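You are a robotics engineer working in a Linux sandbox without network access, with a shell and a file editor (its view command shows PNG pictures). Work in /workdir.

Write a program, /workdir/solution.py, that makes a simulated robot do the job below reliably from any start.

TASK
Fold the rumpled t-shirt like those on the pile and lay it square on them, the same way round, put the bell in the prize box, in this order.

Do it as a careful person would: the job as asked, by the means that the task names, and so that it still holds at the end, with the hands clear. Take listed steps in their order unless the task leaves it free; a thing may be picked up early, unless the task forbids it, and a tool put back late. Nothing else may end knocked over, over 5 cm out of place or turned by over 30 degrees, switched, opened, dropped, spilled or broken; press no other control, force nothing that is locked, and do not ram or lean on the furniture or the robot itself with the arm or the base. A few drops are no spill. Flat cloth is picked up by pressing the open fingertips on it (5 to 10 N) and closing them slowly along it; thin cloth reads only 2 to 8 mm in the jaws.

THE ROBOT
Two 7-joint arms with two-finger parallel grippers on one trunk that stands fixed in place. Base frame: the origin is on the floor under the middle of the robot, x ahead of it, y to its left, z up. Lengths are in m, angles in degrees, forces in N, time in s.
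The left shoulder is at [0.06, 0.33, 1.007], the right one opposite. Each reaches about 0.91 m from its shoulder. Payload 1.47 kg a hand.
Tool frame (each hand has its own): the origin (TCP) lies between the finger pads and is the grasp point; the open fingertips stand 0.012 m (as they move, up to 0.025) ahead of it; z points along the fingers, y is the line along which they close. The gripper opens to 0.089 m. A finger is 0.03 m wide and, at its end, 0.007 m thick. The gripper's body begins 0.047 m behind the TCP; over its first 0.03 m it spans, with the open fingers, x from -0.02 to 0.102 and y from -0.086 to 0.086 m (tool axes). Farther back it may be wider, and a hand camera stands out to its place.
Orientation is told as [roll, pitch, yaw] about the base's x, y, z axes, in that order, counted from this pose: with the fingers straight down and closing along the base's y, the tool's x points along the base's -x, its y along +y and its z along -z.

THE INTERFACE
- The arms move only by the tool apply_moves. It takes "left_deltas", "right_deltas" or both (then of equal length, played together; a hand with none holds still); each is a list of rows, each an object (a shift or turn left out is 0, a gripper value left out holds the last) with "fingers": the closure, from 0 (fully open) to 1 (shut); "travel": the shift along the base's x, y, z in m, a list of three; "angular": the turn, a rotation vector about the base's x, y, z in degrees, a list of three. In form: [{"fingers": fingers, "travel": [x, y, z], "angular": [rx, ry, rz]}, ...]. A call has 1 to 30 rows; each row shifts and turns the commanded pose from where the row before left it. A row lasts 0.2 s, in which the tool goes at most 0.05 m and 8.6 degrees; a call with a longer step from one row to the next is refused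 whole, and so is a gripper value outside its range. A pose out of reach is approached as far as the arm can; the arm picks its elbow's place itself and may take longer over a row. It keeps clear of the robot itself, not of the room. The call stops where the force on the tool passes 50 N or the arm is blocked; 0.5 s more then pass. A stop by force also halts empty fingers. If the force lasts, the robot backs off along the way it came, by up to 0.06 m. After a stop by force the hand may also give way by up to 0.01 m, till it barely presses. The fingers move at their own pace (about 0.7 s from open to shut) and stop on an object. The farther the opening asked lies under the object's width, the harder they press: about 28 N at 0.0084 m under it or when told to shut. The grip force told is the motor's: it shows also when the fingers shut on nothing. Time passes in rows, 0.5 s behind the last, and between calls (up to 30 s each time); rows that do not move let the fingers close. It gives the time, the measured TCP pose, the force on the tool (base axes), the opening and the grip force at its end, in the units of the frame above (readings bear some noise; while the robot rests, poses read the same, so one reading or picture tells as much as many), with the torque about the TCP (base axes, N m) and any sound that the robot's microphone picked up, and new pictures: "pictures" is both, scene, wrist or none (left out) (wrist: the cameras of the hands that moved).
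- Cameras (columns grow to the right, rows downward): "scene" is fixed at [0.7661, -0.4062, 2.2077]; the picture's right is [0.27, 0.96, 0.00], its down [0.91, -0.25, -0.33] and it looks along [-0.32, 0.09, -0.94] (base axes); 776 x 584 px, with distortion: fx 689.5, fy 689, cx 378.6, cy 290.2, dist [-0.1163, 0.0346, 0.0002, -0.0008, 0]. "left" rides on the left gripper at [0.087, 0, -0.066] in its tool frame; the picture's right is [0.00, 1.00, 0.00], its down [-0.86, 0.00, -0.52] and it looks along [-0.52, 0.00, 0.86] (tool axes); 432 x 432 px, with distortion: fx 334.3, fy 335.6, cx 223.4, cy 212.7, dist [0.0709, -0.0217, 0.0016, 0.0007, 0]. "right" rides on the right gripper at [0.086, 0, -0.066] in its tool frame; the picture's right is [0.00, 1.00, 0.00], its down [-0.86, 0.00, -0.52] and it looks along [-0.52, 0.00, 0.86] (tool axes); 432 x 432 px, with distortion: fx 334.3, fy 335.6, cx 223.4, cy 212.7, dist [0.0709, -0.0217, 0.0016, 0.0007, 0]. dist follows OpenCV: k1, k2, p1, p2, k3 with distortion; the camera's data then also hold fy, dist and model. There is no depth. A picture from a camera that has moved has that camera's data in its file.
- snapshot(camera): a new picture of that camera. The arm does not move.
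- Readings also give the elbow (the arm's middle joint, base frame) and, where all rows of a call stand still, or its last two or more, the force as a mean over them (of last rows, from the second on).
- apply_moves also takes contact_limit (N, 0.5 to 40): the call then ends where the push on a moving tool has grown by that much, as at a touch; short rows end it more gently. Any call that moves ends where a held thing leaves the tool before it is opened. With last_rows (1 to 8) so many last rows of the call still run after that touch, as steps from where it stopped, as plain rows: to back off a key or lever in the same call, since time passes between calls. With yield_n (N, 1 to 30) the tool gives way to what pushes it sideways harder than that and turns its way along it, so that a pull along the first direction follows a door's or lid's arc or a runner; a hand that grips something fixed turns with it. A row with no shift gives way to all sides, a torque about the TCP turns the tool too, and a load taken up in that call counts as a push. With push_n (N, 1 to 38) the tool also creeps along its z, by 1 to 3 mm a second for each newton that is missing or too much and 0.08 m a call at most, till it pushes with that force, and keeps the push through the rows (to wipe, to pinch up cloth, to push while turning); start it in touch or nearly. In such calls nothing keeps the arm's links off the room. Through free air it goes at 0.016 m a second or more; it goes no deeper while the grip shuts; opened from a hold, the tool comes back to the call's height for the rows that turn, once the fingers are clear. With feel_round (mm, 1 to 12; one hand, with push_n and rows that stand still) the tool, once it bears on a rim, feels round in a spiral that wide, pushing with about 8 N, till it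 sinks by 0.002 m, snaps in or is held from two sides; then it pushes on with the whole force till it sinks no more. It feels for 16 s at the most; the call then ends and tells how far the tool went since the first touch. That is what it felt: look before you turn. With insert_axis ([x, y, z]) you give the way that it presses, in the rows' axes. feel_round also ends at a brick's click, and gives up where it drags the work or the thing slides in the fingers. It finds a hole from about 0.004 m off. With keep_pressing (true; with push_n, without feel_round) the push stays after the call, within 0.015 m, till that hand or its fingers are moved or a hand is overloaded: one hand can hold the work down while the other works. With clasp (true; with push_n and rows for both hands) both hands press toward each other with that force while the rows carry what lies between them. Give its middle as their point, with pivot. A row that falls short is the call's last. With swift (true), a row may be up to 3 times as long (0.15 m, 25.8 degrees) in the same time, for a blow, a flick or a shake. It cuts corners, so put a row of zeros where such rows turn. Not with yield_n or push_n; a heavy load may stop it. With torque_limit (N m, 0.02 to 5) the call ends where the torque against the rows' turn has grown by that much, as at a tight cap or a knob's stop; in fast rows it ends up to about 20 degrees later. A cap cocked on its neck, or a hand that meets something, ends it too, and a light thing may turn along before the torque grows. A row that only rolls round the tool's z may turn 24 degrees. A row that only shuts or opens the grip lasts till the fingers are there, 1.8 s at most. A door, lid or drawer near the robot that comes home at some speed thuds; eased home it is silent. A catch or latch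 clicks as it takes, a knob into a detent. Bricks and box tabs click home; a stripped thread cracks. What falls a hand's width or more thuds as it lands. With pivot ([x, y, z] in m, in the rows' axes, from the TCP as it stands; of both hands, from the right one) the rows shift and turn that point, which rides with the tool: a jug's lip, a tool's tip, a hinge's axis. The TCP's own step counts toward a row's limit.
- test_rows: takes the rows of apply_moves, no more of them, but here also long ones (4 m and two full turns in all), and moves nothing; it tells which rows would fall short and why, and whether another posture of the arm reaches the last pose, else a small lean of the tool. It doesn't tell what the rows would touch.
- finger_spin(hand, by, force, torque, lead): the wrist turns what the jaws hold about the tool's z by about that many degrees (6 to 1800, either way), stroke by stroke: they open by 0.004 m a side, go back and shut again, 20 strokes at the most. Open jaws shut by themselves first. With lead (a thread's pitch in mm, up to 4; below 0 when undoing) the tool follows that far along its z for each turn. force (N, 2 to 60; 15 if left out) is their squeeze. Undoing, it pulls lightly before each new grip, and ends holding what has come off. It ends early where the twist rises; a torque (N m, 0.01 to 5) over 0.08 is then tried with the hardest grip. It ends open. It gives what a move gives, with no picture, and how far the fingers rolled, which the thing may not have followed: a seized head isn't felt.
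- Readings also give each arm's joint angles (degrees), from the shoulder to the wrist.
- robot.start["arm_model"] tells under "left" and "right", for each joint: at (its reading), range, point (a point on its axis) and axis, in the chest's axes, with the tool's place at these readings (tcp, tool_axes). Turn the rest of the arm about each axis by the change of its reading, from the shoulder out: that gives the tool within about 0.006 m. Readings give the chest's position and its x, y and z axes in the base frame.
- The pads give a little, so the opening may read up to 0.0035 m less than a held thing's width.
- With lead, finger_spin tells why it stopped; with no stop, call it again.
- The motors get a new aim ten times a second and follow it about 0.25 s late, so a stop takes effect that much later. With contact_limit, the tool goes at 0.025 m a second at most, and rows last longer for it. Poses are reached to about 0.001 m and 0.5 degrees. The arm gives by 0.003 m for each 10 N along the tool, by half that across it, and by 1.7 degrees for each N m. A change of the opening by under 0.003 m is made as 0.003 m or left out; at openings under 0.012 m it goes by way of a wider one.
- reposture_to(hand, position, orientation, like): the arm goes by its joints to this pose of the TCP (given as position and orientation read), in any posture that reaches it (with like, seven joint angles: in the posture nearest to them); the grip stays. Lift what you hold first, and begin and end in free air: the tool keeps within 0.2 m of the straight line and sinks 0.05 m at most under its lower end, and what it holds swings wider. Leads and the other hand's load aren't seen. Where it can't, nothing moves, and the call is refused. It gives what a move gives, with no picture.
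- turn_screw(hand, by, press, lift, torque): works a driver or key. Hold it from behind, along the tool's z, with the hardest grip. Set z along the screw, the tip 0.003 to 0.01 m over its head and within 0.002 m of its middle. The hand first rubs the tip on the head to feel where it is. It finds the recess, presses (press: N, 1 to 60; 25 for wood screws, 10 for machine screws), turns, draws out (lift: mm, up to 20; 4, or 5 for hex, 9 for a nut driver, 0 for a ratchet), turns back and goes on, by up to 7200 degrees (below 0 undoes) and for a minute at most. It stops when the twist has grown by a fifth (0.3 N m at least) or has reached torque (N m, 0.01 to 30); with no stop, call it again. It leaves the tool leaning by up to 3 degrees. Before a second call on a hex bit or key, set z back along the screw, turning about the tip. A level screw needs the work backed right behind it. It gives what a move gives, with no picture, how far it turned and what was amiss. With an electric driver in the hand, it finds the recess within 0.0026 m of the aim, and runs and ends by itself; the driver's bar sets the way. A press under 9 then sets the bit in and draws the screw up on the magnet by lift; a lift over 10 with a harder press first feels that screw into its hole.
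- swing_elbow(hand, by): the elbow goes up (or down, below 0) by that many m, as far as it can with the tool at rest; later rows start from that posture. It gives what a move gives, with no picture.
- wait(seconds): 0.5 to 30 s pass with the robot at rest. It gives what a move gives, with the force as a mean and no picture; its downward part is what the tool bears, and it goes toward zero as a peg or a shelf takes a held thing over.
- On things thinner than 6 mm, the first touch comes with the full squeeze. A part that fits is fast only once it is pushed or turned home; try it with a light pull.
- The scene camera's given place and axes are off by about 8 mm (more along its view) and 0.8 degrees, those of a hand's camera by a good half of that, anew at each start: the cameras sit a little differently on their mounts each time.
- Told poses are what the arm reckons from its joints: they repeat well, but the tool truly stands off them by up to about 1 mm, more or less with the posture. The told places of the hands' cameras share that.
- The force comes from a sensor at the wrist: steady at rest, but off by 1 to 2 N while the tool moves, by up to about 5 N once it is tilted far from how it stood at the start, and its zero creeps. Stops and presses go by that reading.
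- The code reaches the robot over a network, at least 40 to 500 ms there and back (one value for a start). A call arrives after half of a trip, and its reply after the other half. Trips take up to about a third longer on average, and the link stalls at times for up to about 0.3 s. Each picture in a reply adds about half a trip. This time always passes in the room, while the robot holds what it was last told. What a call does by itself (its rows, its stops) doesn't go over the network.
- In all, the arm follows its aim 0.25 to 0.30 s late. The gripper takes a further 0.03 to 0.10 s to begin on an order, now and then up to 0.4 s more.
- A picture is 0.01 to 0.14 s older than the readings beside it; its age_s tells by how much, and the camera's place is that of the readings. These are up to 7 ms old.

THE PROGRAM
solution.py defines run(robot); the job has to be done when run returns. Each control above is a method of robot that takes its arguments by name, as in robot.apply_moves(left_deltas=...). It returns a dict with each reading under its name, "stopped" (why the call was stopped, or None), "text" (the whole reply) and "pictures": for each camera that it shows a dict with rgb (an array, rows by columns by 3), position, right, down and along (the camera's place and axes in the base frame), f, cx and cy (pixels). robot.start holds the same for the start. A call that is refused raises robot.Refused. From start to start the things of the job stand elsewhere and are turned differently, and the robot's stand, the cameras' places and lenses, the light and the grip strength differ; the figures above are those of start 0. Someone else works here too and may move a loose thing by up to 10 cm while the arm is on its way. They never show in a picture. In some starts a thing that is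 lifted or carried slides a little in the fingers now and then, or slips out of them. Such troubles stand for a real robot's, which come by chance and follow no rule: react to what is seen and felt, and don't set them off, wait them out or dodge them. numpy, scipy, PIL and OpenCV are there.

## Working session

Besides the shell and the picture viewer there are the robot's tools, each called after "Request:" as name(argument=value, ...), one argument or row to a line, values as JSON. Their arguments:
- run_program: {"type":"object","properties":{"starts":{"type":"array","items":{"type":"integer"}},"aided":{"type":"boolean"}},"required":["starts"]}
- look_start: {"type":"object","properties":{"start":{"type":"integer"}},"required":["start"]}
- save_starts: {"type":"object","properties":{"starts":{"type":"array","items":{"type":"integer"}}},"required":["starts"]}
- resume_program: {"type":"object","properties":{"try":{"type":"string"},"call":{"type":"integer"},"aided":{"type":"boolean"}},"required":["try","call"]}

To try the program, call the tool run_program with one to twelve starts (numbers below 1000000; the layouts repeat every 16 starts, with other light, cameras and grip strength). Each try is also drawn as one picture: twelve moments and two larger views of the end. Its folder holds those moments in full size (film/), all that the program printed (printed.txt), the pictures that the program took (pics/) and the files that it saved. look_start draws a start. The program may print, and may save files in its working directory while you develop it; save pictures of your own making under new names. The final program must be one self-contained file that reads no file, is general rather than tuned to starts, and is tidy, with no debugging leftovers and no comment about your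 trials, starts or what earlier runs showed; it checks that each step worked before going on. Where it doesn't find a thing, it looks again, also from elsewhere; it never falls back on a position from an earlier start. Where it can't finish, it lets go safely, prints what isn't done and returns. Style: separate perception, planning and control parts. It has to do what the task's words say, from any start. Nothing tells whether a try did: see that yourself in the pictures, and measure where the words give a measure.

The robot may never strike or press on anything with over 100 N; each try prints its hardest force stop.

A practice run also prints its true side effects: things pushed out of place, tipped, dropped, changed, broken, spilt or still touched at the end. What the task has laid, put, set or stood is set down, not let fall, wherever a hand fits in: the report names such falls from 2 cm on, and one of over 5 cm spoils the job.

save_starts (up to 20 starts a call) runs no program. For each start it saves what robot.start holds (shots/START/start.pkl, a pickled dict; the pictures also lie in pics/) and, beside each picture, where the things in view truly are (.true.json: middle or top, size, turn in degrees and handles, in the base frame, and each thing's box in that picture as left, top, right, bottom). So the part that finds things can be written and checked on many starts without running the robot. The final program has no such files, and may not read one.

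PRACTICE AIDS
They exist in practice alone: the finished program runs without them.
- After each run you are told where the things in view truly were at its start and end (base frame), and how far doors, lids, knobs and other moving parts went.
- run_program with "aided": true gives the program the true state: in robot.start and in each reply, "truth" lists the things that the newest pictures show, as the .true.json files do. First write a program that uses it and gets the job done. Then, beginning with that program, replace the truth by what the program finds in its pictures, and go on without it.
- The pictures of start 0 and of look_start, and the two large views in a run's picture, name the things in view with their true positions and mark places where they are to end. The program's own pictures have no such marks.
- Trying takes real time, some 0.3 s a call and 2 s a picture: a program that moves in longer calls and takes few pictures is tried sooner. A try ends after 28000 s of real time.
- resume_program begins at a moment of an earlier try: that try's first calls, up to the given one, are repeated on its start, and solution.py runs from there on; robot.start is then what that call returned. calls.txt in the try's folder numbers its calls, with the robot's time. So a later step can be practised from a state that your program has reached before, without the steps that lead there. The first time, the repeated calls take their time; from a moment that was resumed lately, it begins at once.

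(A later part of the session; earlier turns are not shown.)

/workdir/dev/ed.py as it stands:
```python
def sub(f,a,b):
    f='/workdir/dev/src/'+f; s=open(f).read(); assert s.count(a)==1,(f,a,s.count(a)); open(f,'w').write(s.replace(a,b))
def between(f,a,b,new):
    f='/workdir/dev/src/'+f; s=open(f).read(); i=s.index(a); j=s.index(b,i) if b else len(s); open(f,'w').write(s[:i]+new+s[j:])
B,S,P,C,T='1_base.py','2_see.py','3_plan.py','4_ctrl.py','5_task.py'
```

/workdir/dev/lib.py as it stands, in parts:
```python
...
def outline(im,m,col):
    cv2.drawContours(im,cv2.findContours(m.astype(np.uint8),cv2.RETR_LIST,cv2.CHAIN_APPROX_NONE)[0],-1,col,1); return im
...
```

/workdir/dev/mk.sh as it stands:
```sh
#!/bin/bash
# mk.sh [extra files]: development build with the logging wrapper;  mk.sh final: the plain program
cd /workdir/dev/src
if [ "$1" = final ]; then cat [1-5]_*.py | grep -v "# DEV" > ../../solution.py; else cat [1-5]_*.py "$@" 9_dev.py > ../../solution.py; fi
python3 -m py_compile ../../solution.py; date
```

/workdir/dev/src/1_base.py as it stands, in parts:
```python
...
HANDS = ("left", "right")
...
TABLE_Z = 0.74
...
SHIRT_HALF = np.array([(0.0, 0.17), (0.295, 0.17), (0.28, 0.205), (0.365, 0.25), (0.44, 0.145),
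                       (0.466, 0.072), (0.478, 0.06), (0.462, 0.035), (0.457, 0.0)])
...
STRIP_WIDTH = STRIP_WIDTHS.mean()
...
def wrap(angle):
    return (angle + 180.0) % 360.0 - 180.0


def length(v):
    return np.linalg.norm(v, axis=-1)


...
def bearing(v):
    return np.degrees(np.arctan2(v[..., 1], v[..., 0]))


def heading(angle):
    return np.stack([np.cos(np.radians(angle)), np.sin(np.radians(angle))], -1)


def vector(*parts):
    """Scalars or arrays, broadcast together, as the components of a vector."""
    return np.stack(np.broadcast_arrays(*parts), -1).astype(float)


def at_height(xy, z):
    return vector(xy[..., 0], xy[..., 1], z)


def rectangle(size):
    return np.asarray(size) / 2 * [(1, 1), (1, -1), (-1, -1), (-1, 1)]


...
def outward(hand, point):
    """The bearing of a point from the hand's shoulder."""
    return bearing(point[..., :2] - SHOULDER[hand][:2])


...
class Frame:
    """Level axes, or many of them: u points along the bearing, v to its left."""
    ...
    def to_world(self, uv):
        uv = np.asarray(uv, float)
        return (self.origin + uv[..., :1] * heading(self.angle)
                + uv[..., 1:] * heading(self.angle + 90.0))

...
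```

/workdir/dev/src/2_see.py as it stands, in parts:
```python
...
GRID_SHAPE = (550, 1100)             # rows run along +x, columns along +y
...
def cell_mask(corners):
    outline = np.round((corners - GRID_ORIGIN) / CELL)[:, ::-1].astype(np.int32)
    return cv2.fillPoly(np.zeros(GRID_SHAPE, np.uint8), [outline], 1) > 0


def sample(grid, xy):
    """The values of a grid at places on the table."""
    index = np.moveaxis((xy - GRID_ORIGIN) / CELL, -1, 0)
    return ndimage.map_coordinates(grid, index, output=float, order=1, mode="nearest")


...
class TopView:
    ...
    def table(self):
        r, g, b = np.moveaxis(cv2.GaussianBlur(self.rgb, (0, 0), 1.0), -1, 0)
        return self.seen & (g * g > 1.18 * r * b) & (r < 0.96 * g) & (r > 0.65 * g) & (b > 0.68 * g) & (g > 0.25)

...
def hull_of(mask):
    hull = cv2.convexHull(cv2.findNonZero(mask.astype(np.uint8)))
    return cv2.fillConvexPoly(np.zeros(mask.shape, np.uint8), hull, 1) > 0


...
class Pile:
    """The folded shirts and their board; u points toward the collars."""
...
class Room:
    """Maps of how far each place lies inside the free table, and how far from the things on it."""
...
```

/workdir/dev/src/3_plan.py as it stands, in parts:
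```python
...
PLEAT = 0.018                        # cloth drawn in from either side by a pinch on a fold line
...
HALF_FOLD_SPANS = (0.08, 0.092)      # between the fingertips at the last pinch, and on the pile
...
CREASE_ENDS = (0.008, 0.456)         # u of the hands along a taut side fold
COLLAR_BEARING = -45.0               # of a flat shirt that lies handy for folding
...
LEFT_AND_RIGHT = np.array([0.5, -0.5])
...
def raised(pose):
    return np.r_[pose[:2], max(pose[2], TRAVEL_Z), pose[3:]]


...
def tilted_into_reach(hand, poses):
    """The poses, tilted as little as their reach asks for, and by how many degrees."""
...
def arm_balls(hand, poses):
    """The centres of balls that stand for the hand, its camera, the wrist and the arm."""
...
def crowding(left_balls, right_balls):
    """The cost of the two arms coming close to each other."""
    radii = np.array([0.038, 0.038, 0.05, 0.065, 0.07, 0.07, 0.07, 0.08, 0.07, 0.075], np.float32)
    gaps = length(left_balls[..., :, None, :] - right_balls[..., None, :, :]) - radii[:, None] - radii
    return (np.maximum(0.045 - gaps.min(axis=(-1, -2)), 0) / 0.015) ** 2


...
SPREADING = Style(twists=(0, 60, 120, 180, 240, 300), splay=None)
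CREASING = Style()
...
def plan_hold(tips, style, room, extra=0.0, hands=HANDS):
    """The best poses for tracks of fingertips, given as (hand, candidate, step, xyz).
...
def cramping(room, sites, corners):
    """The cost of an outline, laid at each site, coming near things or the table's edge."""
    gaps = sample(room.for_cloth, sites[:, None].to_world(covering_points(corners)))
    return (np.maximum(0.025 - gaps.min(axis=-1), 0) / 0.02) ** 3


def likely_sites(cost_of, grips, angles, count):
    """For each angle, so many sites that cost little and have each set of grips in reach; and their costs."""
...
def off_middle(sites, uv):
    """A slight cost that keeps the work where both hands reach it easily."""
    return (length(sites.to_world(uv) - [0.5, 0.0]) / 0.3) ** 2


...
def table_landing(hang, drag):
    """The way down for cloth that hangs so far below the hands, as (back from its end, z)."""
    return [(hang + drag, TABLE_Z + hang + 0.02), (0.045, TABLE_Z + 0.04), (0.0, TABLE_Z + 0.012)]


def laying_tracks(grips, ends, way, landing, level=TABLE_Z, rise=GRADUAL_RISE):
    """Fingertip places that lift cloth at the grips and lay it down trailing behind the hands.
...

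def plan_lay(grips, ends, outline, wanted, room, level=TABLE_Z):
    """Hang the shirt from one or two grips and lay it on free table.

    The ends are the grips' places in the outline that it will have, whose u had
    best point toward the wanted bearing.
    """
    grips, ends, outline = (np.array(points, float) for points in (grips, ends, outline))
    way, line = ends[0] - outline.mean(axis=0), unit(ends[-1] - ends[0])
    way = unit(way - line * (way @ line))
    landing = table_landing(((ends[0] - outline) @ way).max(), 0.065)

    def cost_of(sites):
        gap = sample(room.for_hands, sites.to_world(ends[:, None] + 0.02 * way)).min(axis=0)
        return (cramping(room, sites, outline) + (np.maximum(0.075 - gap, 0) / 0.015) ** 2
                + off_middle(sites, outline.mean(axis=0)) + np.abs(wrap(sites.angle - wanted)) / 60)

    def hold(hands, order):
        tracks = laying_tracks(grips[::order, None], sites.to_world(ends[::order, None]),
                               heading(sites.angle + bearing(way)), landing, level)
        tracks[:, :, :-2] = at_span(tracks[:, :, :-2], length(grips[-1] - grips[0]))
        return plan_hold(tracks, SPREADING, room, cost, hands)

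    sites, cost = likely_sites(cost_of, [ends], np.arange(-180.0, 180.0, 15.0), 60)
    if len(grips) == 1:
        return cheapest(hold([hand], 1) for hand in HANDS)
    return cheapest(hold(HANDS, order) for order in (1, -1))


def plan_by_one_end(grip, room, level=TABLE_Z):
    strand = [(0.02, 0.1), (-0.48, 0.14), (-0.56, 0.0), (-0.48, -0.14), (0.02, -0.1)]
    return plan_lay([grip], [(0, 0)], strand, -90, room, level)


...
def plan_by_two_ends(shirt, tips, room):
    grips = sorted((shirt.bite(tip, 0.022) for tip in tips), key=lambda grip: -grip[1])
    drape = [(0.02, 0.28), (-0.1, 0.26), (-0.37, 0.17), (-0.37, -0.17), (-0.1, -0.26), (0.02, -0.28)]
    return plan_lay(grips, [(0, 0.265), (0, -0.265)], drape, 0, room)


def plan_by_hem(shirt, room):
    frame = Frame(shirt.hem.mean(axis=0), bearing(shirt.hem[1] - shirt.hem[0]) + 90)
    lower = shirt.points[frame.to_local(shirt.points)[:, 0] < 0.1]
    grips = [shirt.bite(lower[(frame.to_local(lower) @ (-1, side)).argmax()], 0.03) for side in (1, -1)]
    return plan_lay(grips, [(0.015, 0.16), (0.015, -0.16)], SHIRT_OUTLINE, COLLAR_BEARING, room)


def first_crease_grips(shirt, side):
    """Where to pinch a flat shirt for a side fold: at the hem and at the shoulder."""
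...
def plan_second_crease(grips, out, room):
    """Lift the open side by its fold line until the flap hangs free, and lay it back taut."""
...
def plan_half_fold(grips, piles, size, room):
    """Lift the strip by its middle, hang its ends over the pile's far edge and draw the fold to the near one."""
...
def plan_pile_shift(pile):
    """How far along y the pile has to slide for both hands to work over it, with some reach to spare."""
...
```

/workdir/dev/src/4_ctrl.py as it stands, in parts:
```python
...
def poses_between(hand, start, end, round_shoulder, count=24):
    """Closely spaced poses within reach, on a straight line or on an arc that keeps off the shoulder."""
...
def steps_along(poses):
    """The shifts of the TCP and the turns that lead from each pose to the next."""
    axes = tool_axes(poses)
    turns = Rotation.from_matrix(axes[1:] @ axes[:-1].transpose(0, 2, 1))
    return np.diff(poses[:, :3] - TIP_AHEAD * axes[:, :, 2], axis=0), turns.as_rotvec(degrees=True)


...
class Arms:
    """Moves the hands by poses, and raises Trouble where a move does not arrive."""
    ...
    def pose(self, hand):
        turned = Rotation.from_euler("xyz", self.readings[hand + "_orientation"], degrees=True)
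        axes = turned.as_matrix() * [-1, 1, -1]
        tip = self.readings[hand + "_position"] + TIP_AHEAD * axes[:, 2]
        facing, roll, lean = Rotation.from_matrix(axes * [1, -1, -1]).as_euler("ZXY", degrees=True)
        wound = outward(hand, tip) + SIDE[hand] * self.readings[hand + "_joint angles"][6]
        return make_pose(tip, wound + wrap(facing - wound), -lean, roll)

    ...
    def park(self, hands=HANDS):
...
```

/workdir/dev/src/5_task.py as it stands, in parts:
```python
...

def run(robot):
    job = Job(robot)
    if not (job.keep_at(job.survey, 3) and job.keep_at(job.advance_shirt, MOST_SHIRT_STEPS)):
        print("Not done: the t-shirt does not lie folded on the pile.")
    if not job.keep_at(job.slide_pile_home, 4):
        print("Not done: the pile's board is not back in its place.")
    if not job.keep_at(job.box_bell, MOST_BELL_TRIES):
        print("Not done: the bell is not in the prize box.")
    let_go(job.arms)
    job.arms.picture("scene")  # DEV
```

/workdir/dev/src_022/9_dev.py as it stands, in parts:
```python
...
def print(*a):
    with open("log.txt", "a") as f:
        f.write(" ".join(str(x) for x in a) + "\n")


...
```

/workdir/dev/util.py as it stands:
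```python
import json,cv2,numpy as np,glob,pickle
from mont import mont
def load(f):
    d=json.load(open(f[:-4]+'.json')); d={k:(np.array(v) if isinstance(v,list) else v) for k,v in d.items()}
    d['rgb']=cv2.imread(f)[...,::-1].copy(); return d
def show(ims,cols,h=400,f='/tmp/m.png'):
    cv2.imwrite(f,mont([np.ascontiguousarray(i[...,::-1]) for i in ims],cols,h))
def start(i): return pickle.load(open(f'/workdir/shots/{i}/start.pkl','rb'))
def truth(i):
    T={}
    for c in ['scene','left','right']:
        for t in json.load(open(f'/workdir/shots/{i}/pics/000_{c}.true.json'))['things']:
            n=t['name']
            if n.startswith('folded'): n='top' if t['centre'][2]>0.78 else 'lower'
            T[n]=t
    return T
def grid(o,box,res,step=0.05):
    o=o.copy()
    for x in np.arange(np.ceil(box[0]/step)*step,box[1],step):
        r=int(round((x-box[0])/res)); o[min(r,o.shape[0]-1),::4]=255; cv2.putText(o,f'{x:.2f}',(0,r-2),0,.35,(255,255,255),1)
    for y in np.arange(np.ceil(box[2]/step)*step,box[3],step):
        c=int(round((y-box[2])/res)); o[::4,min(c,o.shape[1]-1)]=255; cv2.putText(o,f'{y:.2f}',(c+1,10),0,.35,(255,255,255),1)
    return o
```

View /tmp/m.png

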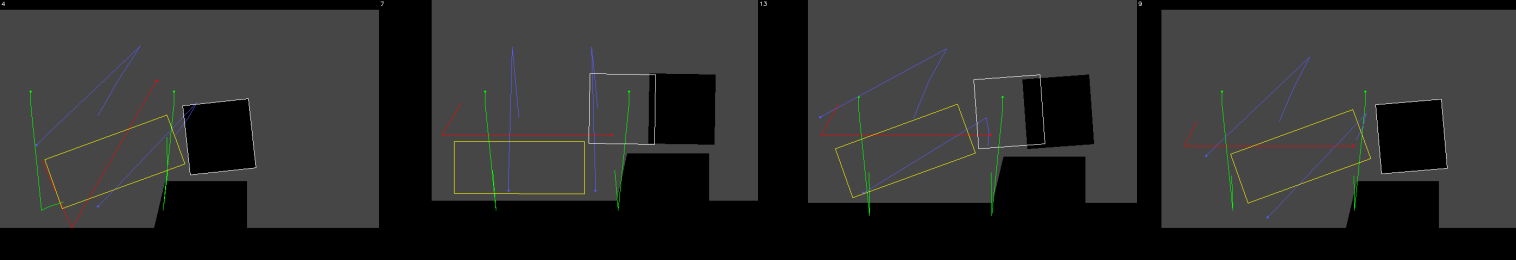

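```bash
cd /workdir/dev && cat > /tmp/t2.py <<'E'
exec(open('/workdir/dev/lib.py').read())
LAY={0:(.554,-.728,2),1:(.6,-.35,0),2:(.607,-.656,1),3:(.548,-.402,3),4:(.554,-.111,6),5:(.545,-.489,4),6:(.555,-.64,2),7:(.656,-.419,-1),8:(.6,-.55,0),9:(.555,-.314,5),10:(.647,-.306,3),11:(.547,-.365,4),12:(.601,-.248,0),13:(.646,-.409,4),14:(.651,-.323,3),15:(.604,-.245,1)}
x,y,a=LAY[int(sys.argv[1])]; xf=x-.335
B=Frame(np.array([x,y]),a); pile=Pile(Frame(B.origin-[.006,.003],a),np.array([.238,.212]),B,np.array([.255,.243]),np.zeros(2))
free=cell_mask(np.array([(xf,-1.1),(xf,y+.92),(xf+.8,y+.92),(xf+.8,-1.1)]))&~cell_mask(B.to_world(rectangle(pile.board_size)))&~cell_mask(np.array([(xf,y-.1),(xf,y+.24),(xf+.17,y+.2),(xf+.17,y-.1)]))
room=Room(free)
slid = vector(0, plan_pile_shift(pile))
board = pile.board.to_world(rectangle(pile.board_size))
room_left = Room(room.free & ~hull_of(cell_mask(board) | cell_mask(board + slid)))
half = STRIP_WIDTH / 2
for side in (1,-1):
    spread = np.r_[SHIRT_HALF[:7] * [1, -side], [(0.48, side * half), (0, side * half)]]
    folds = [vector(CREASE_ENDS, side * (half - PLEAT)), vector(CREASE_ENDS, -side * half), vector(0.23, LEFT_AND_RIGHT * HALF_FOLD_SPANS[0])]
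    def cost_of(sites):
        gap = sample(room.for_hands, sites.to_world(folds[0][:, None] + (0, side * 0.04))).min(axis=0)
        return (cramping(room, sites, spread) + cramping(room_left, sites, rectangle((0.49, 0.22)) + [0.24, 0])
                + (np.maximum(0.05 - gap, 0) / 0.012) ** 2 + 0.5 * off_middle(sites, (0.24, 0)))
    sites, c0 = likely_sites(cost_of, folds, np.arange(-180.0, 180.0, 10.0), 300)
    ends, second, last = (sites.to_world(places[:, None]) for places in folds)
    way = heading(sites.angle + side * 90)
    piles = Frame(pile.frame.origin + slid + 0 * sites.origin, pile.frame.angle + 0 * sites.angle)
    c2=np.min([plan_second_crease(second[::order], -way, room).cost for order in (1, -1)], axis=0)
    c3=plan_half_fold(last, piles, pile.size, room_left).cost
    c1=np.min([plan_hold(laying_tracks(ends[::o], ends[::o], way, table_landing(0.34, 0.035)), CREASING, room).cost for o in (1,-1)],axis=0)
    tot=c0+c1+c2+c3
    for ang in np.unique(sites.angle):
        k=np.where(sites.angle==ang,tot,1e9).argmin()
        if tot[k]<45: print(side,ang,sites.origin[k],np.round([c0[k],c1[k],c2[k],c3[k]],1),round(tot[k],1))
E
time python3 /tmp/t2.py 4
```

```text
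1 -80.0 [0.52 0.52] [ 1.4  2.3  0.  35.3] 39.1
-1 -80.0 [0.38 0.6 ] [ 4.4  0.7  0.  30.6] 35.7
-1 -70.0 [0.38 0.5 ] [ 3.4  1.1  0.  22.2] 26.7
real	0m34.564s
user	0m31.349s
sys	0m3.365s
```

```bash
cd /workdir && ls runs | tail -15; ls shots | head -40; ls runs/022_start36 runs/022_start36/pics | head -40
```

```text
019_start2
020_start2
021_start2
022_start32
022_start34
022_start35
022_start36
022_start37
022_start39
022_start40
022_start42
022_start44
022_start45
022_start46
022_start47
0
1
10
11
12
13
14
15
2
3
4
5
6
7
8
9
runs/022_start36:
calls.txt
film
film.png
log.txt
pics
printed.txt
solution.py

runs/022_start36/pics:
000_left.json
000_left.png
000_right.json
000_right.png
000_scene.json
000_scene.png
005_scene.json
005_scene.png
007_right.json
007_right.png
010_right.json
010_right.png
011_right.json
011_right.png
014_scene.json
014_scene.png
016_left.json
016_left.png
019_left.json
019_left.png
021_left.json
021_left.png
036_left.json
036_left.png
056_left.json
056_left.png
075_left.json
075_left.png
093_left.json
093_left.png
```

```bash
cd /workdir && grep -E "STEP|hold|Trying|>>|AWK|first side" runs/022_start36/log.txt | cut -c1-330 | head -70
```

```text
STEP by one end match 0.315 (1, -1) False True [0.736 0.81 ] -125 [0.161 0.207 0.201]
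   hold by one end 1.67 {'left': [[0.69, 0.64, 0.74, 26.41, 0.0, 0.0], [0.52, 0.68, 1.32, 37.66, 30.53, -0.0], [0.52, 0.06, 0.75, -30.41, -0.0, 0.0]]}
STEP by two ends match 0.707 (1, -1) False True [0.493 0.507] -94 [0.506 0.273 0.287]
   hold by two ends 1.16 {'left': [[0.47, 0.51, 0.74, 96.84, 0.0, 0.0], [0.22, 0.56, 1.13, 90.0, -0.0, 0.0], [0.66, 0.56, 0.75, 90.0, -0.0, 0.0]], 'right': [[0.53, 0.03, 0.74, 96.84, 0.0, 0.0], [0.22, 0.08, 1.13, 90.0, 0.0, -0.0], [0.66, 0.08, 0.75, 90.0, 2.06, -3.02]]}
STEP by the sleeves match 0.779 (-1,) False True [0.582 0.052] 90 [0.562 0.371 0.517]
   hold by the sleeves 1.46 {'left': [[0.35, 0.43, 0.74, 131.15, 0.0, 0.0], [0.22, 0.57, 1.13, 90.0, -0.0, 0.0], [0.66, 0.57, 0.75, 90.0, 0.0, -0.0]], 'right': [[0.68, 0.05, 0.74, 71.15, 6.0, 0.0], [0.22, 0.07, 1.13, 30.0, 6.0, 0.0], [0.66, 0.07, 0.75, 30.0, 6.0, -0.0]]}
STEP by the hem match 0.724 () False True [0.305 0.305] 2 [0.542 0.357 0.55 ]
   hold by the hem 4.37 {'left': [[0.35, 0.46, 0.74, 96.78, 0.0, 0.0], [0.3, 0.54, 1.23, 73.73, 0.0, 0.0], [0.82, 0.39, 0.75, 73.73, 3.71, -9.93]], 'right': [[0.38, 0.15, 0.74, 96.78, 0.0, 0.0], [0.21, 0.24, 1.23, 73.73, 18.33, 0.41], [0.73, 0.09, 0.75, 73.73, 14.02, -12.74]]}
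STEP by the hem match 0.91 () False True [0.814 0.223] 165 [0.54  0.364 0.448]
   hold by the hem 2.77 {'left': [[0.84, 0.38, 0.74, 14.8, 18.0, 0.0], [0.87, 0.29, 1.23, 1.0, 54.09, -4.0], [0.4, 0.55, 0.75, 1.0, 18.0, 0.0]], 'right': [[0.76, 0.09, 0.74, 14.8, 28.0, 0.0], [0.72, 0.02, 1.23, 1.0, 43.31, 10.5], [0.25, 0.28, 0.75, 1.0, 28.0, 0.0]]}
      >> left hand out of reach, approached as far as the arm can: row 17 (row 17: the arm would meet the other arm; short by 0.019 m and 0.0 degrees)
      >> right hand out of reach, approached as far as the arm can: row 17 (row 17: the arm would meet the other arm; short by 0.019 m and 0.0 degrees)
      >> stops so far: 1
Trying again: a move was stopped (stopped in row 17 (left hand): the arm was blocked (arm near the other arm); the commanded pose is now the measured one).
      >> stops so far: 1
      >> stops so far: 1
      >> stops so far: 1
      >> stops so far: 1
      >> stops so far: 1
      >> stops so far: 1
      >> stops so far: 1
      >> stops so far: 1
STEP by the hem match 0.821 () True True [0.288 0.436] -29 [0.469 0.341 0.436]
      >> stops so far: 1
   hold by the hem 1.77 {'left': [[0.42, 0.54, 0.74, 60.55, 0.0, 0.0], [0.9, 0.19, 1.23, 45.0, 31.09, -58.39], [0.52, 0.56, 0.75, 45.0, 0.0, 0.0]], 'right': [[0.27, 0.27, 0.74, 60.55, 0.0, 0.0], [0.67, -0.03, 1.23, 45.0, 28.51, -10.96], [0.3, 0.34, 0.75, 45.0, 0.6, 0.29]]}
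      >> stops so far: 1
      >> stops so far: 1
      >> stops so far: 1
      >> stops so far: 1
      >> stops so far: 1
      >> stops so far: 1
      >> stops so far: 1
      >> stops so far: 1
      >> stops so far: 1
      >> stops so far: 1
      >> stops so far: 1
STEP first side match 0.871 () True True [0.361 0.496] -48 [0.359 0.537 0.453]
   first side {1: (np.float64(30.0), [11.4, 601.0, 0.0, 2.7]), -1: (np.float64(-70.0), [3.1, 2.7, 0.0, 4.8])}
      >> stops so far: 1
   hold first side 10.56 {'left': [[0.32, 0.39, 0.74, -43.95, 0.0, 0.0], [0.62, 0.59, 1.1, -70.0, -0.39, 4.58], [0.27, 0.46, 0.75, -70.0, -0.0, -0.0]], 'right': [[0.6, 0.12, 0.74, 136.05, 0.0, 0.0], [0.77, 0.18, 1.1, 110.0, 12.79, -55.55], [0.42, 0.05, 0.75, 110.0, 0.0, 0.0]]}
      >> stops so far: 1
      >> stops so far: 1
      >> stops so far: 1
      >> stops so far: 1
      >> stops so far: 1
      >> stops so far: 1
      >> stops so far: 1
      >> stops so far: 1
      >> stops so far: 1
      >> stops so far: 1
STEP second side match 0.882 (-1,) True True [0.343 0.521] -73 [0.37  0.488 0.402]
      >> stops so far: 1
   hold second side 0.0 {'left': [[0.46, 0.51, 0.74, 102.93, 0.0, 0.0], [0.31, 0.47, 0.9, 102.93, -0.0, 0.0], [0.44, 0.5, 0.75, 102.93, -0.0, 0.0]], 'right': [[0.55, 0.13, 0.74, 102.93, 0.0, 0.0], [0.4, 0.1, 0.9, 102.93, -0.0, 0.0], [0.53, 0.13, 0.75, 102.93, 0.0, 0.0]]}
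      >> stops so far: 1
      >> stops so far: 1
      >> stops so far: 1
      >> stops so far: 1
      >> stops so far: 1
      >> stops so far: 1
      >> stops so far: 1
      >> stops so far: 1
      >> stops so far: 1
      >> stops so far: 1
STEP by one end match 0.862 (1, -1) True True [0.351 0.512] -75 [0.43  0.216 0.457]
   hold by one end 1.62 {'left': [[0.28, 0.45, 0.74, 28.37, 0.0, 0.0], [0.52, 0.68, 1.32, 37.66, 30.53, -0.0], [0.52, 0.06, 0.75, -30.41, -0.0, 0.0]]}
      >> stops so far: 1
      >> stops so far: 1
      >> stops so far: 1
      >> stops so far: 1
      >> stops so far: 1
```

View /workdir/runs/022_start36/pics/000_scene.png

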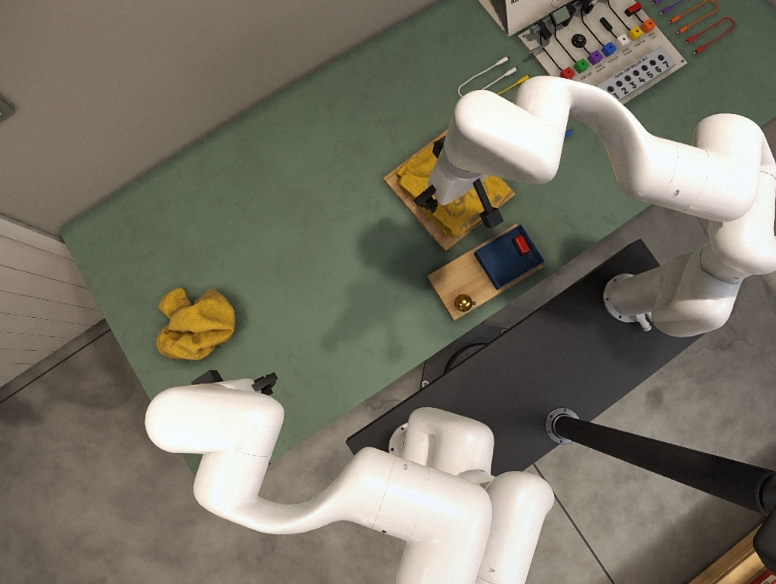

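```bash
cd /workdir/dev && ls exp && cat > /tmp/t3.py <<'E'
exec(open('/workdir/dev/lib.py').read())
rng=np.random.default_rng(0)
room=Room(np.ones(GRID_SHAPE,bool))
R=np.array([0.038,0.038,0.05,0.065,0.07,0.07,0.07,0.08,0.07,0.075])
N=6000
sites=Frame(np.c_[rng.uniform(.28,.65,N),rng.uniform(-.1,.6,N)],rng.uniform(-90,90,N))
half=.097; out=[]
def collect(H):
    l,r=H.tracks['left'],H.tracks['right']
    ok=(tilted_into_reach('left',l)[1].max(1)<1)&(tilted_into_reach('right',r)[1].max(1)<1)
    for h,t in (('left',l),('right',r)): ok&=(np.abs(t[...,3]-outward(h,t)).max(1)<160)&(t[...,0].min(1)>.2)
    l,r=l[ok].reshape(-1,6),r[ok].reshape(-1,6)
    g=(length(arm_balls('left',l)[:,:,None]-arm_balls('right',r)[:,None])-R[:,None]-R).reshape(len(l),-1)
    m=(g.min(1)<.02)&(g.min(1)>-.09)
    for a,b,c,d in zip(l[m],r[m],g.argmin(1)[m],g.min(1)[m]): out.append((c,d,a,b))
piles=Frame(np.c_[rng.uniform(.54,.66,N),rng.uniform(-.3,-.1,N)],np.full(N,3.))
collect(plan_half_fold(sites.to_world(vector(0.23, LEFT_AND_RIGHT * .08)[:,None]),piles,np.array([.238,.212]),room))
for side in (1,-1):
  for o in (1,-1):
    ends=sites.to_world(vector(CREASE_ENDS, side * (half - PLEAT))[:,None]); way=heading(sites.angle+side*90)
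    collect(plan_hold(laying_tracks(ends[::o], ends[::o], way, table_landing(0.34, 0.035)), CREASING, room))
ends=sites.to_world(np.array([(0.015, 0.16), (0.015, -0.16)])[:,None])
collect(plan_hold(laying_tracks(ends, ends, -heading(sites.angle), table_landing(0.46, 0.065)), SPREADING, room))
import collections
by=collections.defaultdict(list)
for o in out: by[o[0]].append(o)
print({int(k):len(v) for k,v in sorted(by.items())})
S=[]
for k,v in by.items():
    if len(v)>30:
        for i in rng.permutation(len(v))[:min(70,8+len(v)//40)]: S.append(np.r_[v[i][2],v[i][3]].round(3).tolist())
print(len(S))
open('/workdir/dev/exp/cal.py','w').write("\n\nSAMPLES="+repr(S)+'''

def run(robot):
    import pickle
    arms = Arms(robot); arms.park(); res=[]
    for s in SAMPLES:
        tr={h:np.array(p) for h,p in zip(HANDS,(s[:6],s[6:]))}
        P={h:np.r_[poses_between(h,arms.pose(h),raised(tr[h]),True,22),poses_between(h,raised(tr[h]),tr[h],False,6)[1:]] for h in HANDS}
        rows={h+"_deltas":[{"travel":a.tolist(),"angular":b.tolist()} for a,b in zip(*steps_along(P[h]))] for h in HANDS}
        try: r=robot._r.test_rows(**rows); res.append((P,r["text"]))
        except robot.Refused as e: res.append((P,"REFUSED "+str(e)))
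    pickle.dump(res,open("cal.pkl","wb"))
''')
E
python3 /tmp/t3.py && ./mk.sh ../exp/cal.py
```

```text
a.py
b.py
c.py
common.py
d.py
h2.py
{1: 1062, 5: 1, 6: 17, 7: 5, 8: 16, 10: 362, 11: 74, 12: 293, 15: 3, 16: 12, 17: 5, 18: 2, 21: 560, 26: 49, 27: 105, 31: 3, 33: 329, 34: 107, 36: 132, 37: 192, 41: 12, 43: 59, 44: 5, 45: 2, 46: 15, 50: 1, 51: 67, 52: 3, 53: 66, 54: 18, 55: 98, 56: 57, 60: 33, 61: 79, 62: 193, 63: 544, 64: 89, 65: 151, 66: 65, 70: 26, 71: 233, 72: 447, 73: 1396, 74: 103, 75: 81, 80: 113, 81: 21, 82: 41, 83: 936, 84: 12, 93: 96, 94: 91}
455
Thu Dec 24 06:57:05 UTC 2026
```

Request:
run_program(
  starts=[4],
  aided=true,
)

```text
start 4: the program ran to its end; ended at 32 s after 457 calls; force stops 0; side effects: none; picture: runs/023_start4/film.png
truly, at the start (base frame, m): yellow t-shirt middle [0.6, 0.616, 0.775], its own corners (two of the hem, then the upper outer ends) [[0.546, 0.579, 0.741], [0.586, 0.636, 0.741], [0.707, 0.629, 0.741], [0.632, 0.583, 0.741]], the middle of its top edge [0.62, 0.598, 0.816], 17% lying open; bell middle [0.282, 0.034, 0.773], turned -123.0 degrees; club box top [0.316, -0.122, 0.761], turned -93.0 degrees; folded yellow t-shirt middle [0.548, -0.114, 0.788], turned -83.0 degrees; folded yellow t-shirt middle [0.56, -0.104, 0.767], turned -85.0 degrees; prize board middle [0.319, -0.059, 0.748], turned -93.0 degrees; t-shirt board middle [0.554, -0.111, 0.748], turned -84.0 degrees; prize box middle [0.316, -0.122, 0.774], turned -93.0 degrees; red reflector middle [0.323, -0.167, 0.772], turned -7.0 degrees
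truly, at the end (base frame, m): yellow t-shirt middle [0.6, 0.616, 0.775], its own corners (two of the hem, then the upper outer ends) [[0.546, 0.579, 0.741], [0.586, 0.636, 0.741], [0.707, 0.629, 0.741], [0.632, 0.583, 0.741]], the middle of its top edge [0.62, 0.598, 0.816], 17% lying open; bell middle [0.282, 0.034, 0.773], turned -123.0 degrees; club box top [0.316, -0.122, 0.761], turned -93.0 degrees
```

```bash
cd /workdir/dev && cat > /tmp/t4.py <<'E'
exec(open('/workdir/dev/lib.py').read())
import collections
res=pickle.load(open('/workdir/runs/023_start4/cal.pkl','rb'))
print(collections.Counter(re.sub(r'[-\d.]+','N',t)[:150] for P,t in res).most_common(8))
for P,t in res:
    if 'other arm' in t: print(t[:900]); break
E
python3 /tmp/t4.py
```

```text
[('every row is in reach', 298), ('left hand would fall short: row N (row N: the arm would meet the other arm; short by N m and N degrees; another posture of the arm reaches the last po', 70), ('left hand would fall short: row N, N (row N: the arm would meet the other arm; short by N m and N degrees; another posture of the arm reaches the last', 40), ('right hand would fall short: row N (row N: the arm would meet the other arm; short by N m and N degrees; another posture of the arm reaches the last p', 14), ('left hand would fall short: row N, N, N, N, N, N (row N: the arm would meet the other arm; short by N m and N degrees; another posture of the arm reac', 9), ('left hand would fall short: row N, N, N, N, N, N, N, N, N (row N: the arm would meet the other arm; short by N m and N degrees; another posture of the', 5), ('left hand would fall short: row N, N, N, N, N, N, N, N (row N: the arm would meet the other arm; short by N m and N degrees; another posture of the ar', 4), ('left hand would fall short: row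 N, N, N (row N: the arm would meet the other arm; short by N m and N degrees; another posture of the arm reaches the l', 3)]
left hand would fall short: row 21, 22, 23, 24, 25, 26 (row 21: the arm would meet the other arm; short by 0.007 m and 1.0 degrees; another posture of the arm reaches the last pose)
```

```bash
cd /workdir/dev && cat > /tmp/t4.py <<'E'
exec(open('/workdir/dev/lib.py').read())
import collections
res=pickle.load(open('/workdir/runs/023_start4/cal.pkl','rb'))
R=np.array([0.038,0.038,0.05,0.065,0.07,0.07,0.07,0.08,0.07,0.075])
ok=collections.defaultdict(list); bad=collections.defaultdict(list)
for P,t in res:
    l,r=P['left'],P['right']
    g=(length(arm_balls('left',l)[:,:,None]-arm_balls('right',r)[:,None])-R[:,None]-R).reshape(len(l),-1)
    if 'other arm' in t:
        k=min(int(x) for x in re.findall(r'\(row (\d+):',t)); bad[int(g[k].argmin())].append((int(g[k].min()*1000),k))
    elif 'every row' in t: ok[int(g.argmin()%100)].append(int(g.min()*1000))
for k in sorted(set(ok)|set(bad)): print(k,'ok',sorted(ok[k])[:6],len(ok[k]),'bad',sorted(bad[k])[::-1][:9],len(bad[k]))
E
python3 /tmp/t4.py
```

```text
0 ok [] 0 bad [(-47, 18)] 1
1 ok [-28, -26, -19, -18, -17, -13] 35 bad [(-47, 17), (-52, 16), (-53, 17)] 3
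10 ok [-45, -42, -27, -22, -21, -20] 16 bad [] 0
11 ok [-55, -53, -46, -45, -40, -37] 9 bad [] 0
12 ok [-38, -38, -37, -36, -36, -36] 15 bad [(-59, 18)] 1
14 ok [] 0 bad [(-34, 18)] 1
15 ok [] 0 bad [(-60, 19)] 1
16 ok [] 0 bad [(-68, 20)] 1
21 ok [-38, -33, -31, -24, -23, -23] 16 bad [(-6, 20), (-23, 25), (-23, 22), (-24, 26), (-28, 23), (-28, 21), (-34, 21), (-39, 18), (-40, 21)] 11
22 ok [] 0 bad [(-59, 18)] 1
23 ok [] 0 bad [(-39, 20), (-78, 18)] 2
26 ok [-41, 4] 2 bad [(-72, 21), (-79, 21), (-82, 21), (-84, 20)] 4
27 ok [-65, -55, -47, -41, -40, -38] 7 bad [(-60, 21), (-75, 21), (-78, 21)] 3
32 ok [] 0 bad [(-77, 19)] 1
33 ok [-72, -53, -41] 3 bad [(-38, 21), (-41, 26), (-51, 21), (-55, 21), (-56, 17), (-57, 21), (-61, 21), (-61, 18), (-62, 21)] 27
34 ok [-56, -20, -12] 3 bad [(-26, 21), (-34, 21), (-35, 21), (-58, 21), (-115, 17)] 5
35 ok [] 0 bad [(-87, 17)] 1
36 ok [-77, -73, -73, -55, -42, -37] 9 bad [(-63, 21), (-84, 18), (-84, 18)] 3
37 ok [-60, -51, -39, -24, -22, -21] 12 bad [(-65, 23)] 1
41 ok [] 0 bad [(-26, 18), (-39, 18)] 2
42 ok [] 0 bad [(-37, 18), (-54, 18), (-96, 19)] 3
43 ok [-54, -35, -32, -30, -29, -26] 6 bad [(-69, 16), (-72, 18), (-81, 19), (-82, 18), (-84, 17), (-85, 18), (-92, 18), (-102, 17), (-107, 17)] 11
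44 ok [-100, -97] 2 bad [] 0
50 ok [] 0 bad [(-35, 20)] 1
51 ok [-30, -23, -13, -6, -1, 11] 8 bad [(-42, 19), (-49, 19), (-50, 21), (-50, 19), (-57, 19), (-66, 19)] 6
52 ok [] 0 bad [(-38, 20)] 1
53 ok [-93, -59, -52, -35, -33, -26] 9 bad [(-79, 18), (-92, 19), (-95, 18), (-97, 19), (-98, 17), (-107, 19)] 6
54 ok [-109, -95] 2 bad [] 0
55 ok [-99, -69] 2 bad [] 0
60 ok [] 0 bad [(-54, 21), (-60, 21), (-64, 21), (-68, 21)] 4
61 ok [-67, -19, -9, -6, 0, 1] 8 bad [(-63, 21), (-67, 21)] 2
62 ok [-86, -73, -62, -55, -25, -4] 7 bad [(-65, 21), (-79, 20), (-83, 20), (-83, 20)] 4
63 ok [-66, -63, -62, -57, -57, -40] 16 bad [(-84, 19), (-90, 20), (-95, 20), (-95, 19), (-98, 20), (-101, 19), (-102, 19), (-104, 19), (-112, 19)] 9
64 ok [] 0 bad [(-93, 19)] 1
71 ok [-39, -18, -9, -4, -3, -2] 7 bad [(-42, 21), (-45, 21), (-47, 21), (-51, 21), (-55, 21), (-55, 21)] 6
72 ok [-62, -51, -21, -17, -2, 6] 11 bad [(7, 20), (-50, 21), (-65, 21), (-69, 21), (-80, 21), (-87, 21)] 6
73 ok [-111, -107, -95, -92, -89, -86] 48 bad [(-62, 21), (-75, 21), (-78, 21), (-83, 21), (-103, 21), (-107, 21), (-110, 21), (-129, 20), (-131, 20)] 9
74 ok [] 0 bad [(-82, 21), (-89, 20)] 2
80 ok [-32, -17, -4, -2, 7] 5 bad [(7, 20), (-30, 21), (-49, 21), (-53, 21)] 4
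82 ok [-48, -35, -33, -17, -14] 5 bad [(-33, 24), (-38, 21), (-43, 21), (-45, 21), (-53, 21), (-57, 21), (-60, 21), (-63, 21), (-77, 21)] 9
83 ok [-98, -88, -82, -81, -71, -70] 33 bad [(11, 23), (-77, 21), (-90, 21)] 3
94 ok [-26, -15] 2 bad [] 0
```

```bash
cd /workdir/dev && python3 - <<'E'
exec(open('ed.py').read())
sub(P,"radii = np.array([0.038, 0.038, 0.05, 0.065, 0.07, 0.07, 0.07, 0.08, 0.07, 0.075], np.float32)","radii = np.array([0.03, 0.03, 0.042, 0.05, 0.055, 0.05, 0.045, 0.055, 0.06, 0.08], np.float32)")
sub(P,"(np.maximum(0.045 - gaps.min(axis=(-1, -2)), 0) / 0.015) ** 2","(np.maximum(0.045 - gaps.min(axis=(-1, -2)), 0) / 0.013) ** 2")
sub(P,"""def plan_lay(grips, ends, outline, wanted, room, level=TABLE_Z):
    \"\"\"Hang the shirt from one or two grips and lay it on free table.

    The ends are the grips' places in the outline that it will have, whose u had
    best point toward the wanted bearing.
    \"\"\"""","""def turned_from(wanted):
    return lambda sites: np.abs(wrap(sites.angle - wanted)) / 60


def plan_lay(grips, ends, outline, drawback, room, level=TABLE_Z):
    \"\"\"Hang the shirt from one or two grips and lay it on free table.

    The ends are the grips' places in the outline that it will have. The drawback
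    tells how unhandy each site is for the step that follows.
    \"\"\"""")
sub(P,"""                + off_middle(sites, outline.mean(axis=0)) + np.abs(wrap(sites.angle - wanted)) / 60)""","""                + off_middle(sites, outline.mean(axis=0)))""")
sub(P,"""15.0), 60)
""","""15.0), 60)
    cost += drawback(sites)
""")
sub(P,"strand, -90, room","strand, turned_from(-90), room")
sub(P,"drape, 0, room","drape, turned_from(0), room")
sub(P,"""def plan_by_hem(shirt, room):
""","""def plan_by_hem(shirt, room):
    def drawback(sites):
        lines = [sites.to_world(vector((0.0, 0.47), side * STRIP_WIDTH / 2)[::order, None])
                 for side in (1, -1) for order in (1, -1)]
        lifts = [np.stack([at_height(line, TABLE_Z + up) for up in (0.0, 0.1)], axis=-2) for line in lines]
        return turned_from(COLLAR_BEARING)(sites) + np.min([plan_hold(lift, CREASING, room).cost for lift in lifts], 0)

""")
sub(P,"SHIRT_OUTLINE, COLLAR_BEARING, room","SHIRT_OUTLINE, drawback, room")
E
sed -i 's/R=np.array(\[0.038,0.038,0.05,0.065,0.07,0.07,0.07,0.08,0.07,0.075\])/R=np.array([0.03,0.03,0.042,0.05,0.055,0.05,0.045,0.055,0.06,0.08])/' lib.py
(python3 plantest.py v 0 1 2 3 4 5 6 7 > /tmp/a.txt & python3 plantest.py v 8 9 10 11 12 13 14 15 > /tmp/b.txt; wait); cat /tmp/a.txt /tmp/b.txt | grep -v '^      '; grep -A4 '^4 ' /tmp/a.txt
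```

```text
0 (0.554, -0.728) slid 0.4 dir-90,0 [0.5 0.2 1.7] th0 sd1 1.3 ->0 [0.1 0.5 0.  0.7] 8 13
1 (0.6, -0.35) slid 0.08 dir-90,0 [0.5 0.2 1.3] th-75 sd-1 2.1 ->-80 [0.1 0.4 0.  1.6] 8 13
2 (0.607, -0.656) slid 0.38 dir-90,0 [0.2 0.  2.2] th0 sd1 1.6 ->10 [0.3 0.9 0.2 0.2] 8 12
3 (0.548, -0.402) slid 0.06 dir-90,0 [0.3 0.1 1.1] th-60 sd-1 1.4 ->0 [0.  0.8 0.  0.6] 8 13
4 (0.554, -0.111) slid 0.0 dir-30,0 [1.8 2.3 1.4] th-45 sd-1 12.7 ->-70 [3.4 3.1 0.  6.2] 8 12
5 (0.545, -0.489) slid 0.14 dir-90,0 [0.1 0.  1.2] th-60 sd-1 2.6 ->0 [0.  0.5 0.  2.1] 8 12
6 (0.555, -0.64) slid 0.32 dir-90,0 [0.1 0.  1.5] th0 sd-1 0.4 ->20 [0.  0.2 0.1 0.2] 8 12
7 (0.656, -0.419) slid 0.22 dir-90,0 [0.4 0.1 1.7] th-75 sd-1 3.5 ->-80 [1.2 0.4 0.  1.9] 8 13
8 (0.6, -0.55) slid 0.28 dir-90,0 [0.1 0.  1.7] th-75 sd1 2.6 ->-20 [0.1 0.9 0.2 1.4] 8 13
9 (0.555, -0.314) slid 0.0 dir-90,0 [0.6 0.2 1.1] th-60 sd-1 3.8 ->-80 [0.3 0.2 0.  3.3] 8 13
10 (0.647, -0.306) slid 0.08 dir-75,0 [0.8 0.4 1.6] th-75 sd-1 3.9 ->-80 [0.2 0.9 0.  2.8] 8 13
11 (0.547, -0.365) slid 0.04 dir-90,0 [0.4 0.1 1.1] th-60 sd-1 3.1 ->-10 [1.1 0.9 0.1 1. ] 8 13
12 (0.601, -0.248) slid 0.0 dir-90,0 [1.1 0.5 1.4] th-75 sd-1 3.3 ->-80 [0.3 1.  0.  2. ] 8 13
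13 (0.646, -0.409) slid 0.18 dir-90,0 [0.4 0.1 1.6] th-75 sd-1 6.1 ->-80 [0.2 0.4 0.  5.5] 8 13
14 (0.651, -0.323) slid 0.1 dir-75,0 [0.8 0.4 1.6] th-75 sd-1 2.7 ->-80 [0.3 0.8 0.  1.6] 8 12
15 (0.604, -0.245) slid 0.0 dir-90,0 [1.1 0.5 1.4] th-75 sd-1 3.6 ->-80 [0.4 1.  0.  2.1] 8 13
4 (0.554, -0.111) slid 0.0 dir-30,0 [1.8 2.3 1.4] th-45 sd-1 12.7 ->-70 [3.4 3.1 0.  6.2] 8 12
      l (0.40,0.44;86,0,0) (0.85,0.20;54,27,-45) (0.48,0.58;14,-0,0)      r (0.47,0.15;54,0,0) (0.64,-0.01;16,26,-8) (0.26,0.36;-29,1,1)  gaps 173:01 173:01 183:21 173:21 150:41 58:83 48:94 c=1.4
      l (0.35,0.37;-51,0,0) (0.66,0.59;-94,-1,11) (0.31,0.47;-99,0,-0)      r (0.62,0.10;98,0,0) (0.81,0.17;76,13,-72) (0.46,0.04;67,-0,0)  gaps 196:11 210:11 236:11 272:11 307:11 268:11 268:11 c=12.7
      l (0.47,0.53;85,0,0) (0.33,0.48;80,0,-0) (0.45,0.53;83,0,0)      r (0.63,0.10;73,6,0) (0.49,0.04;69,6,0) (0.61,0.09;73,6,0)  gaps 334:21 353:21 358:21 358:21 c=0.0
      l (0.50,0.30;24,-22,0) (0.70,-0.05;127,-27,-52) (0.44,-0.08;143,-27,-40)      r (0.42,0.27;-39,22,0) (0.71,-0.14;80,27,-52) (0.45,-0.17;74,27,-40)  gaps 41:01 17:73 62:01 66:01 70:01 70:01 70:01 70:01 70:01 c=6.2
```

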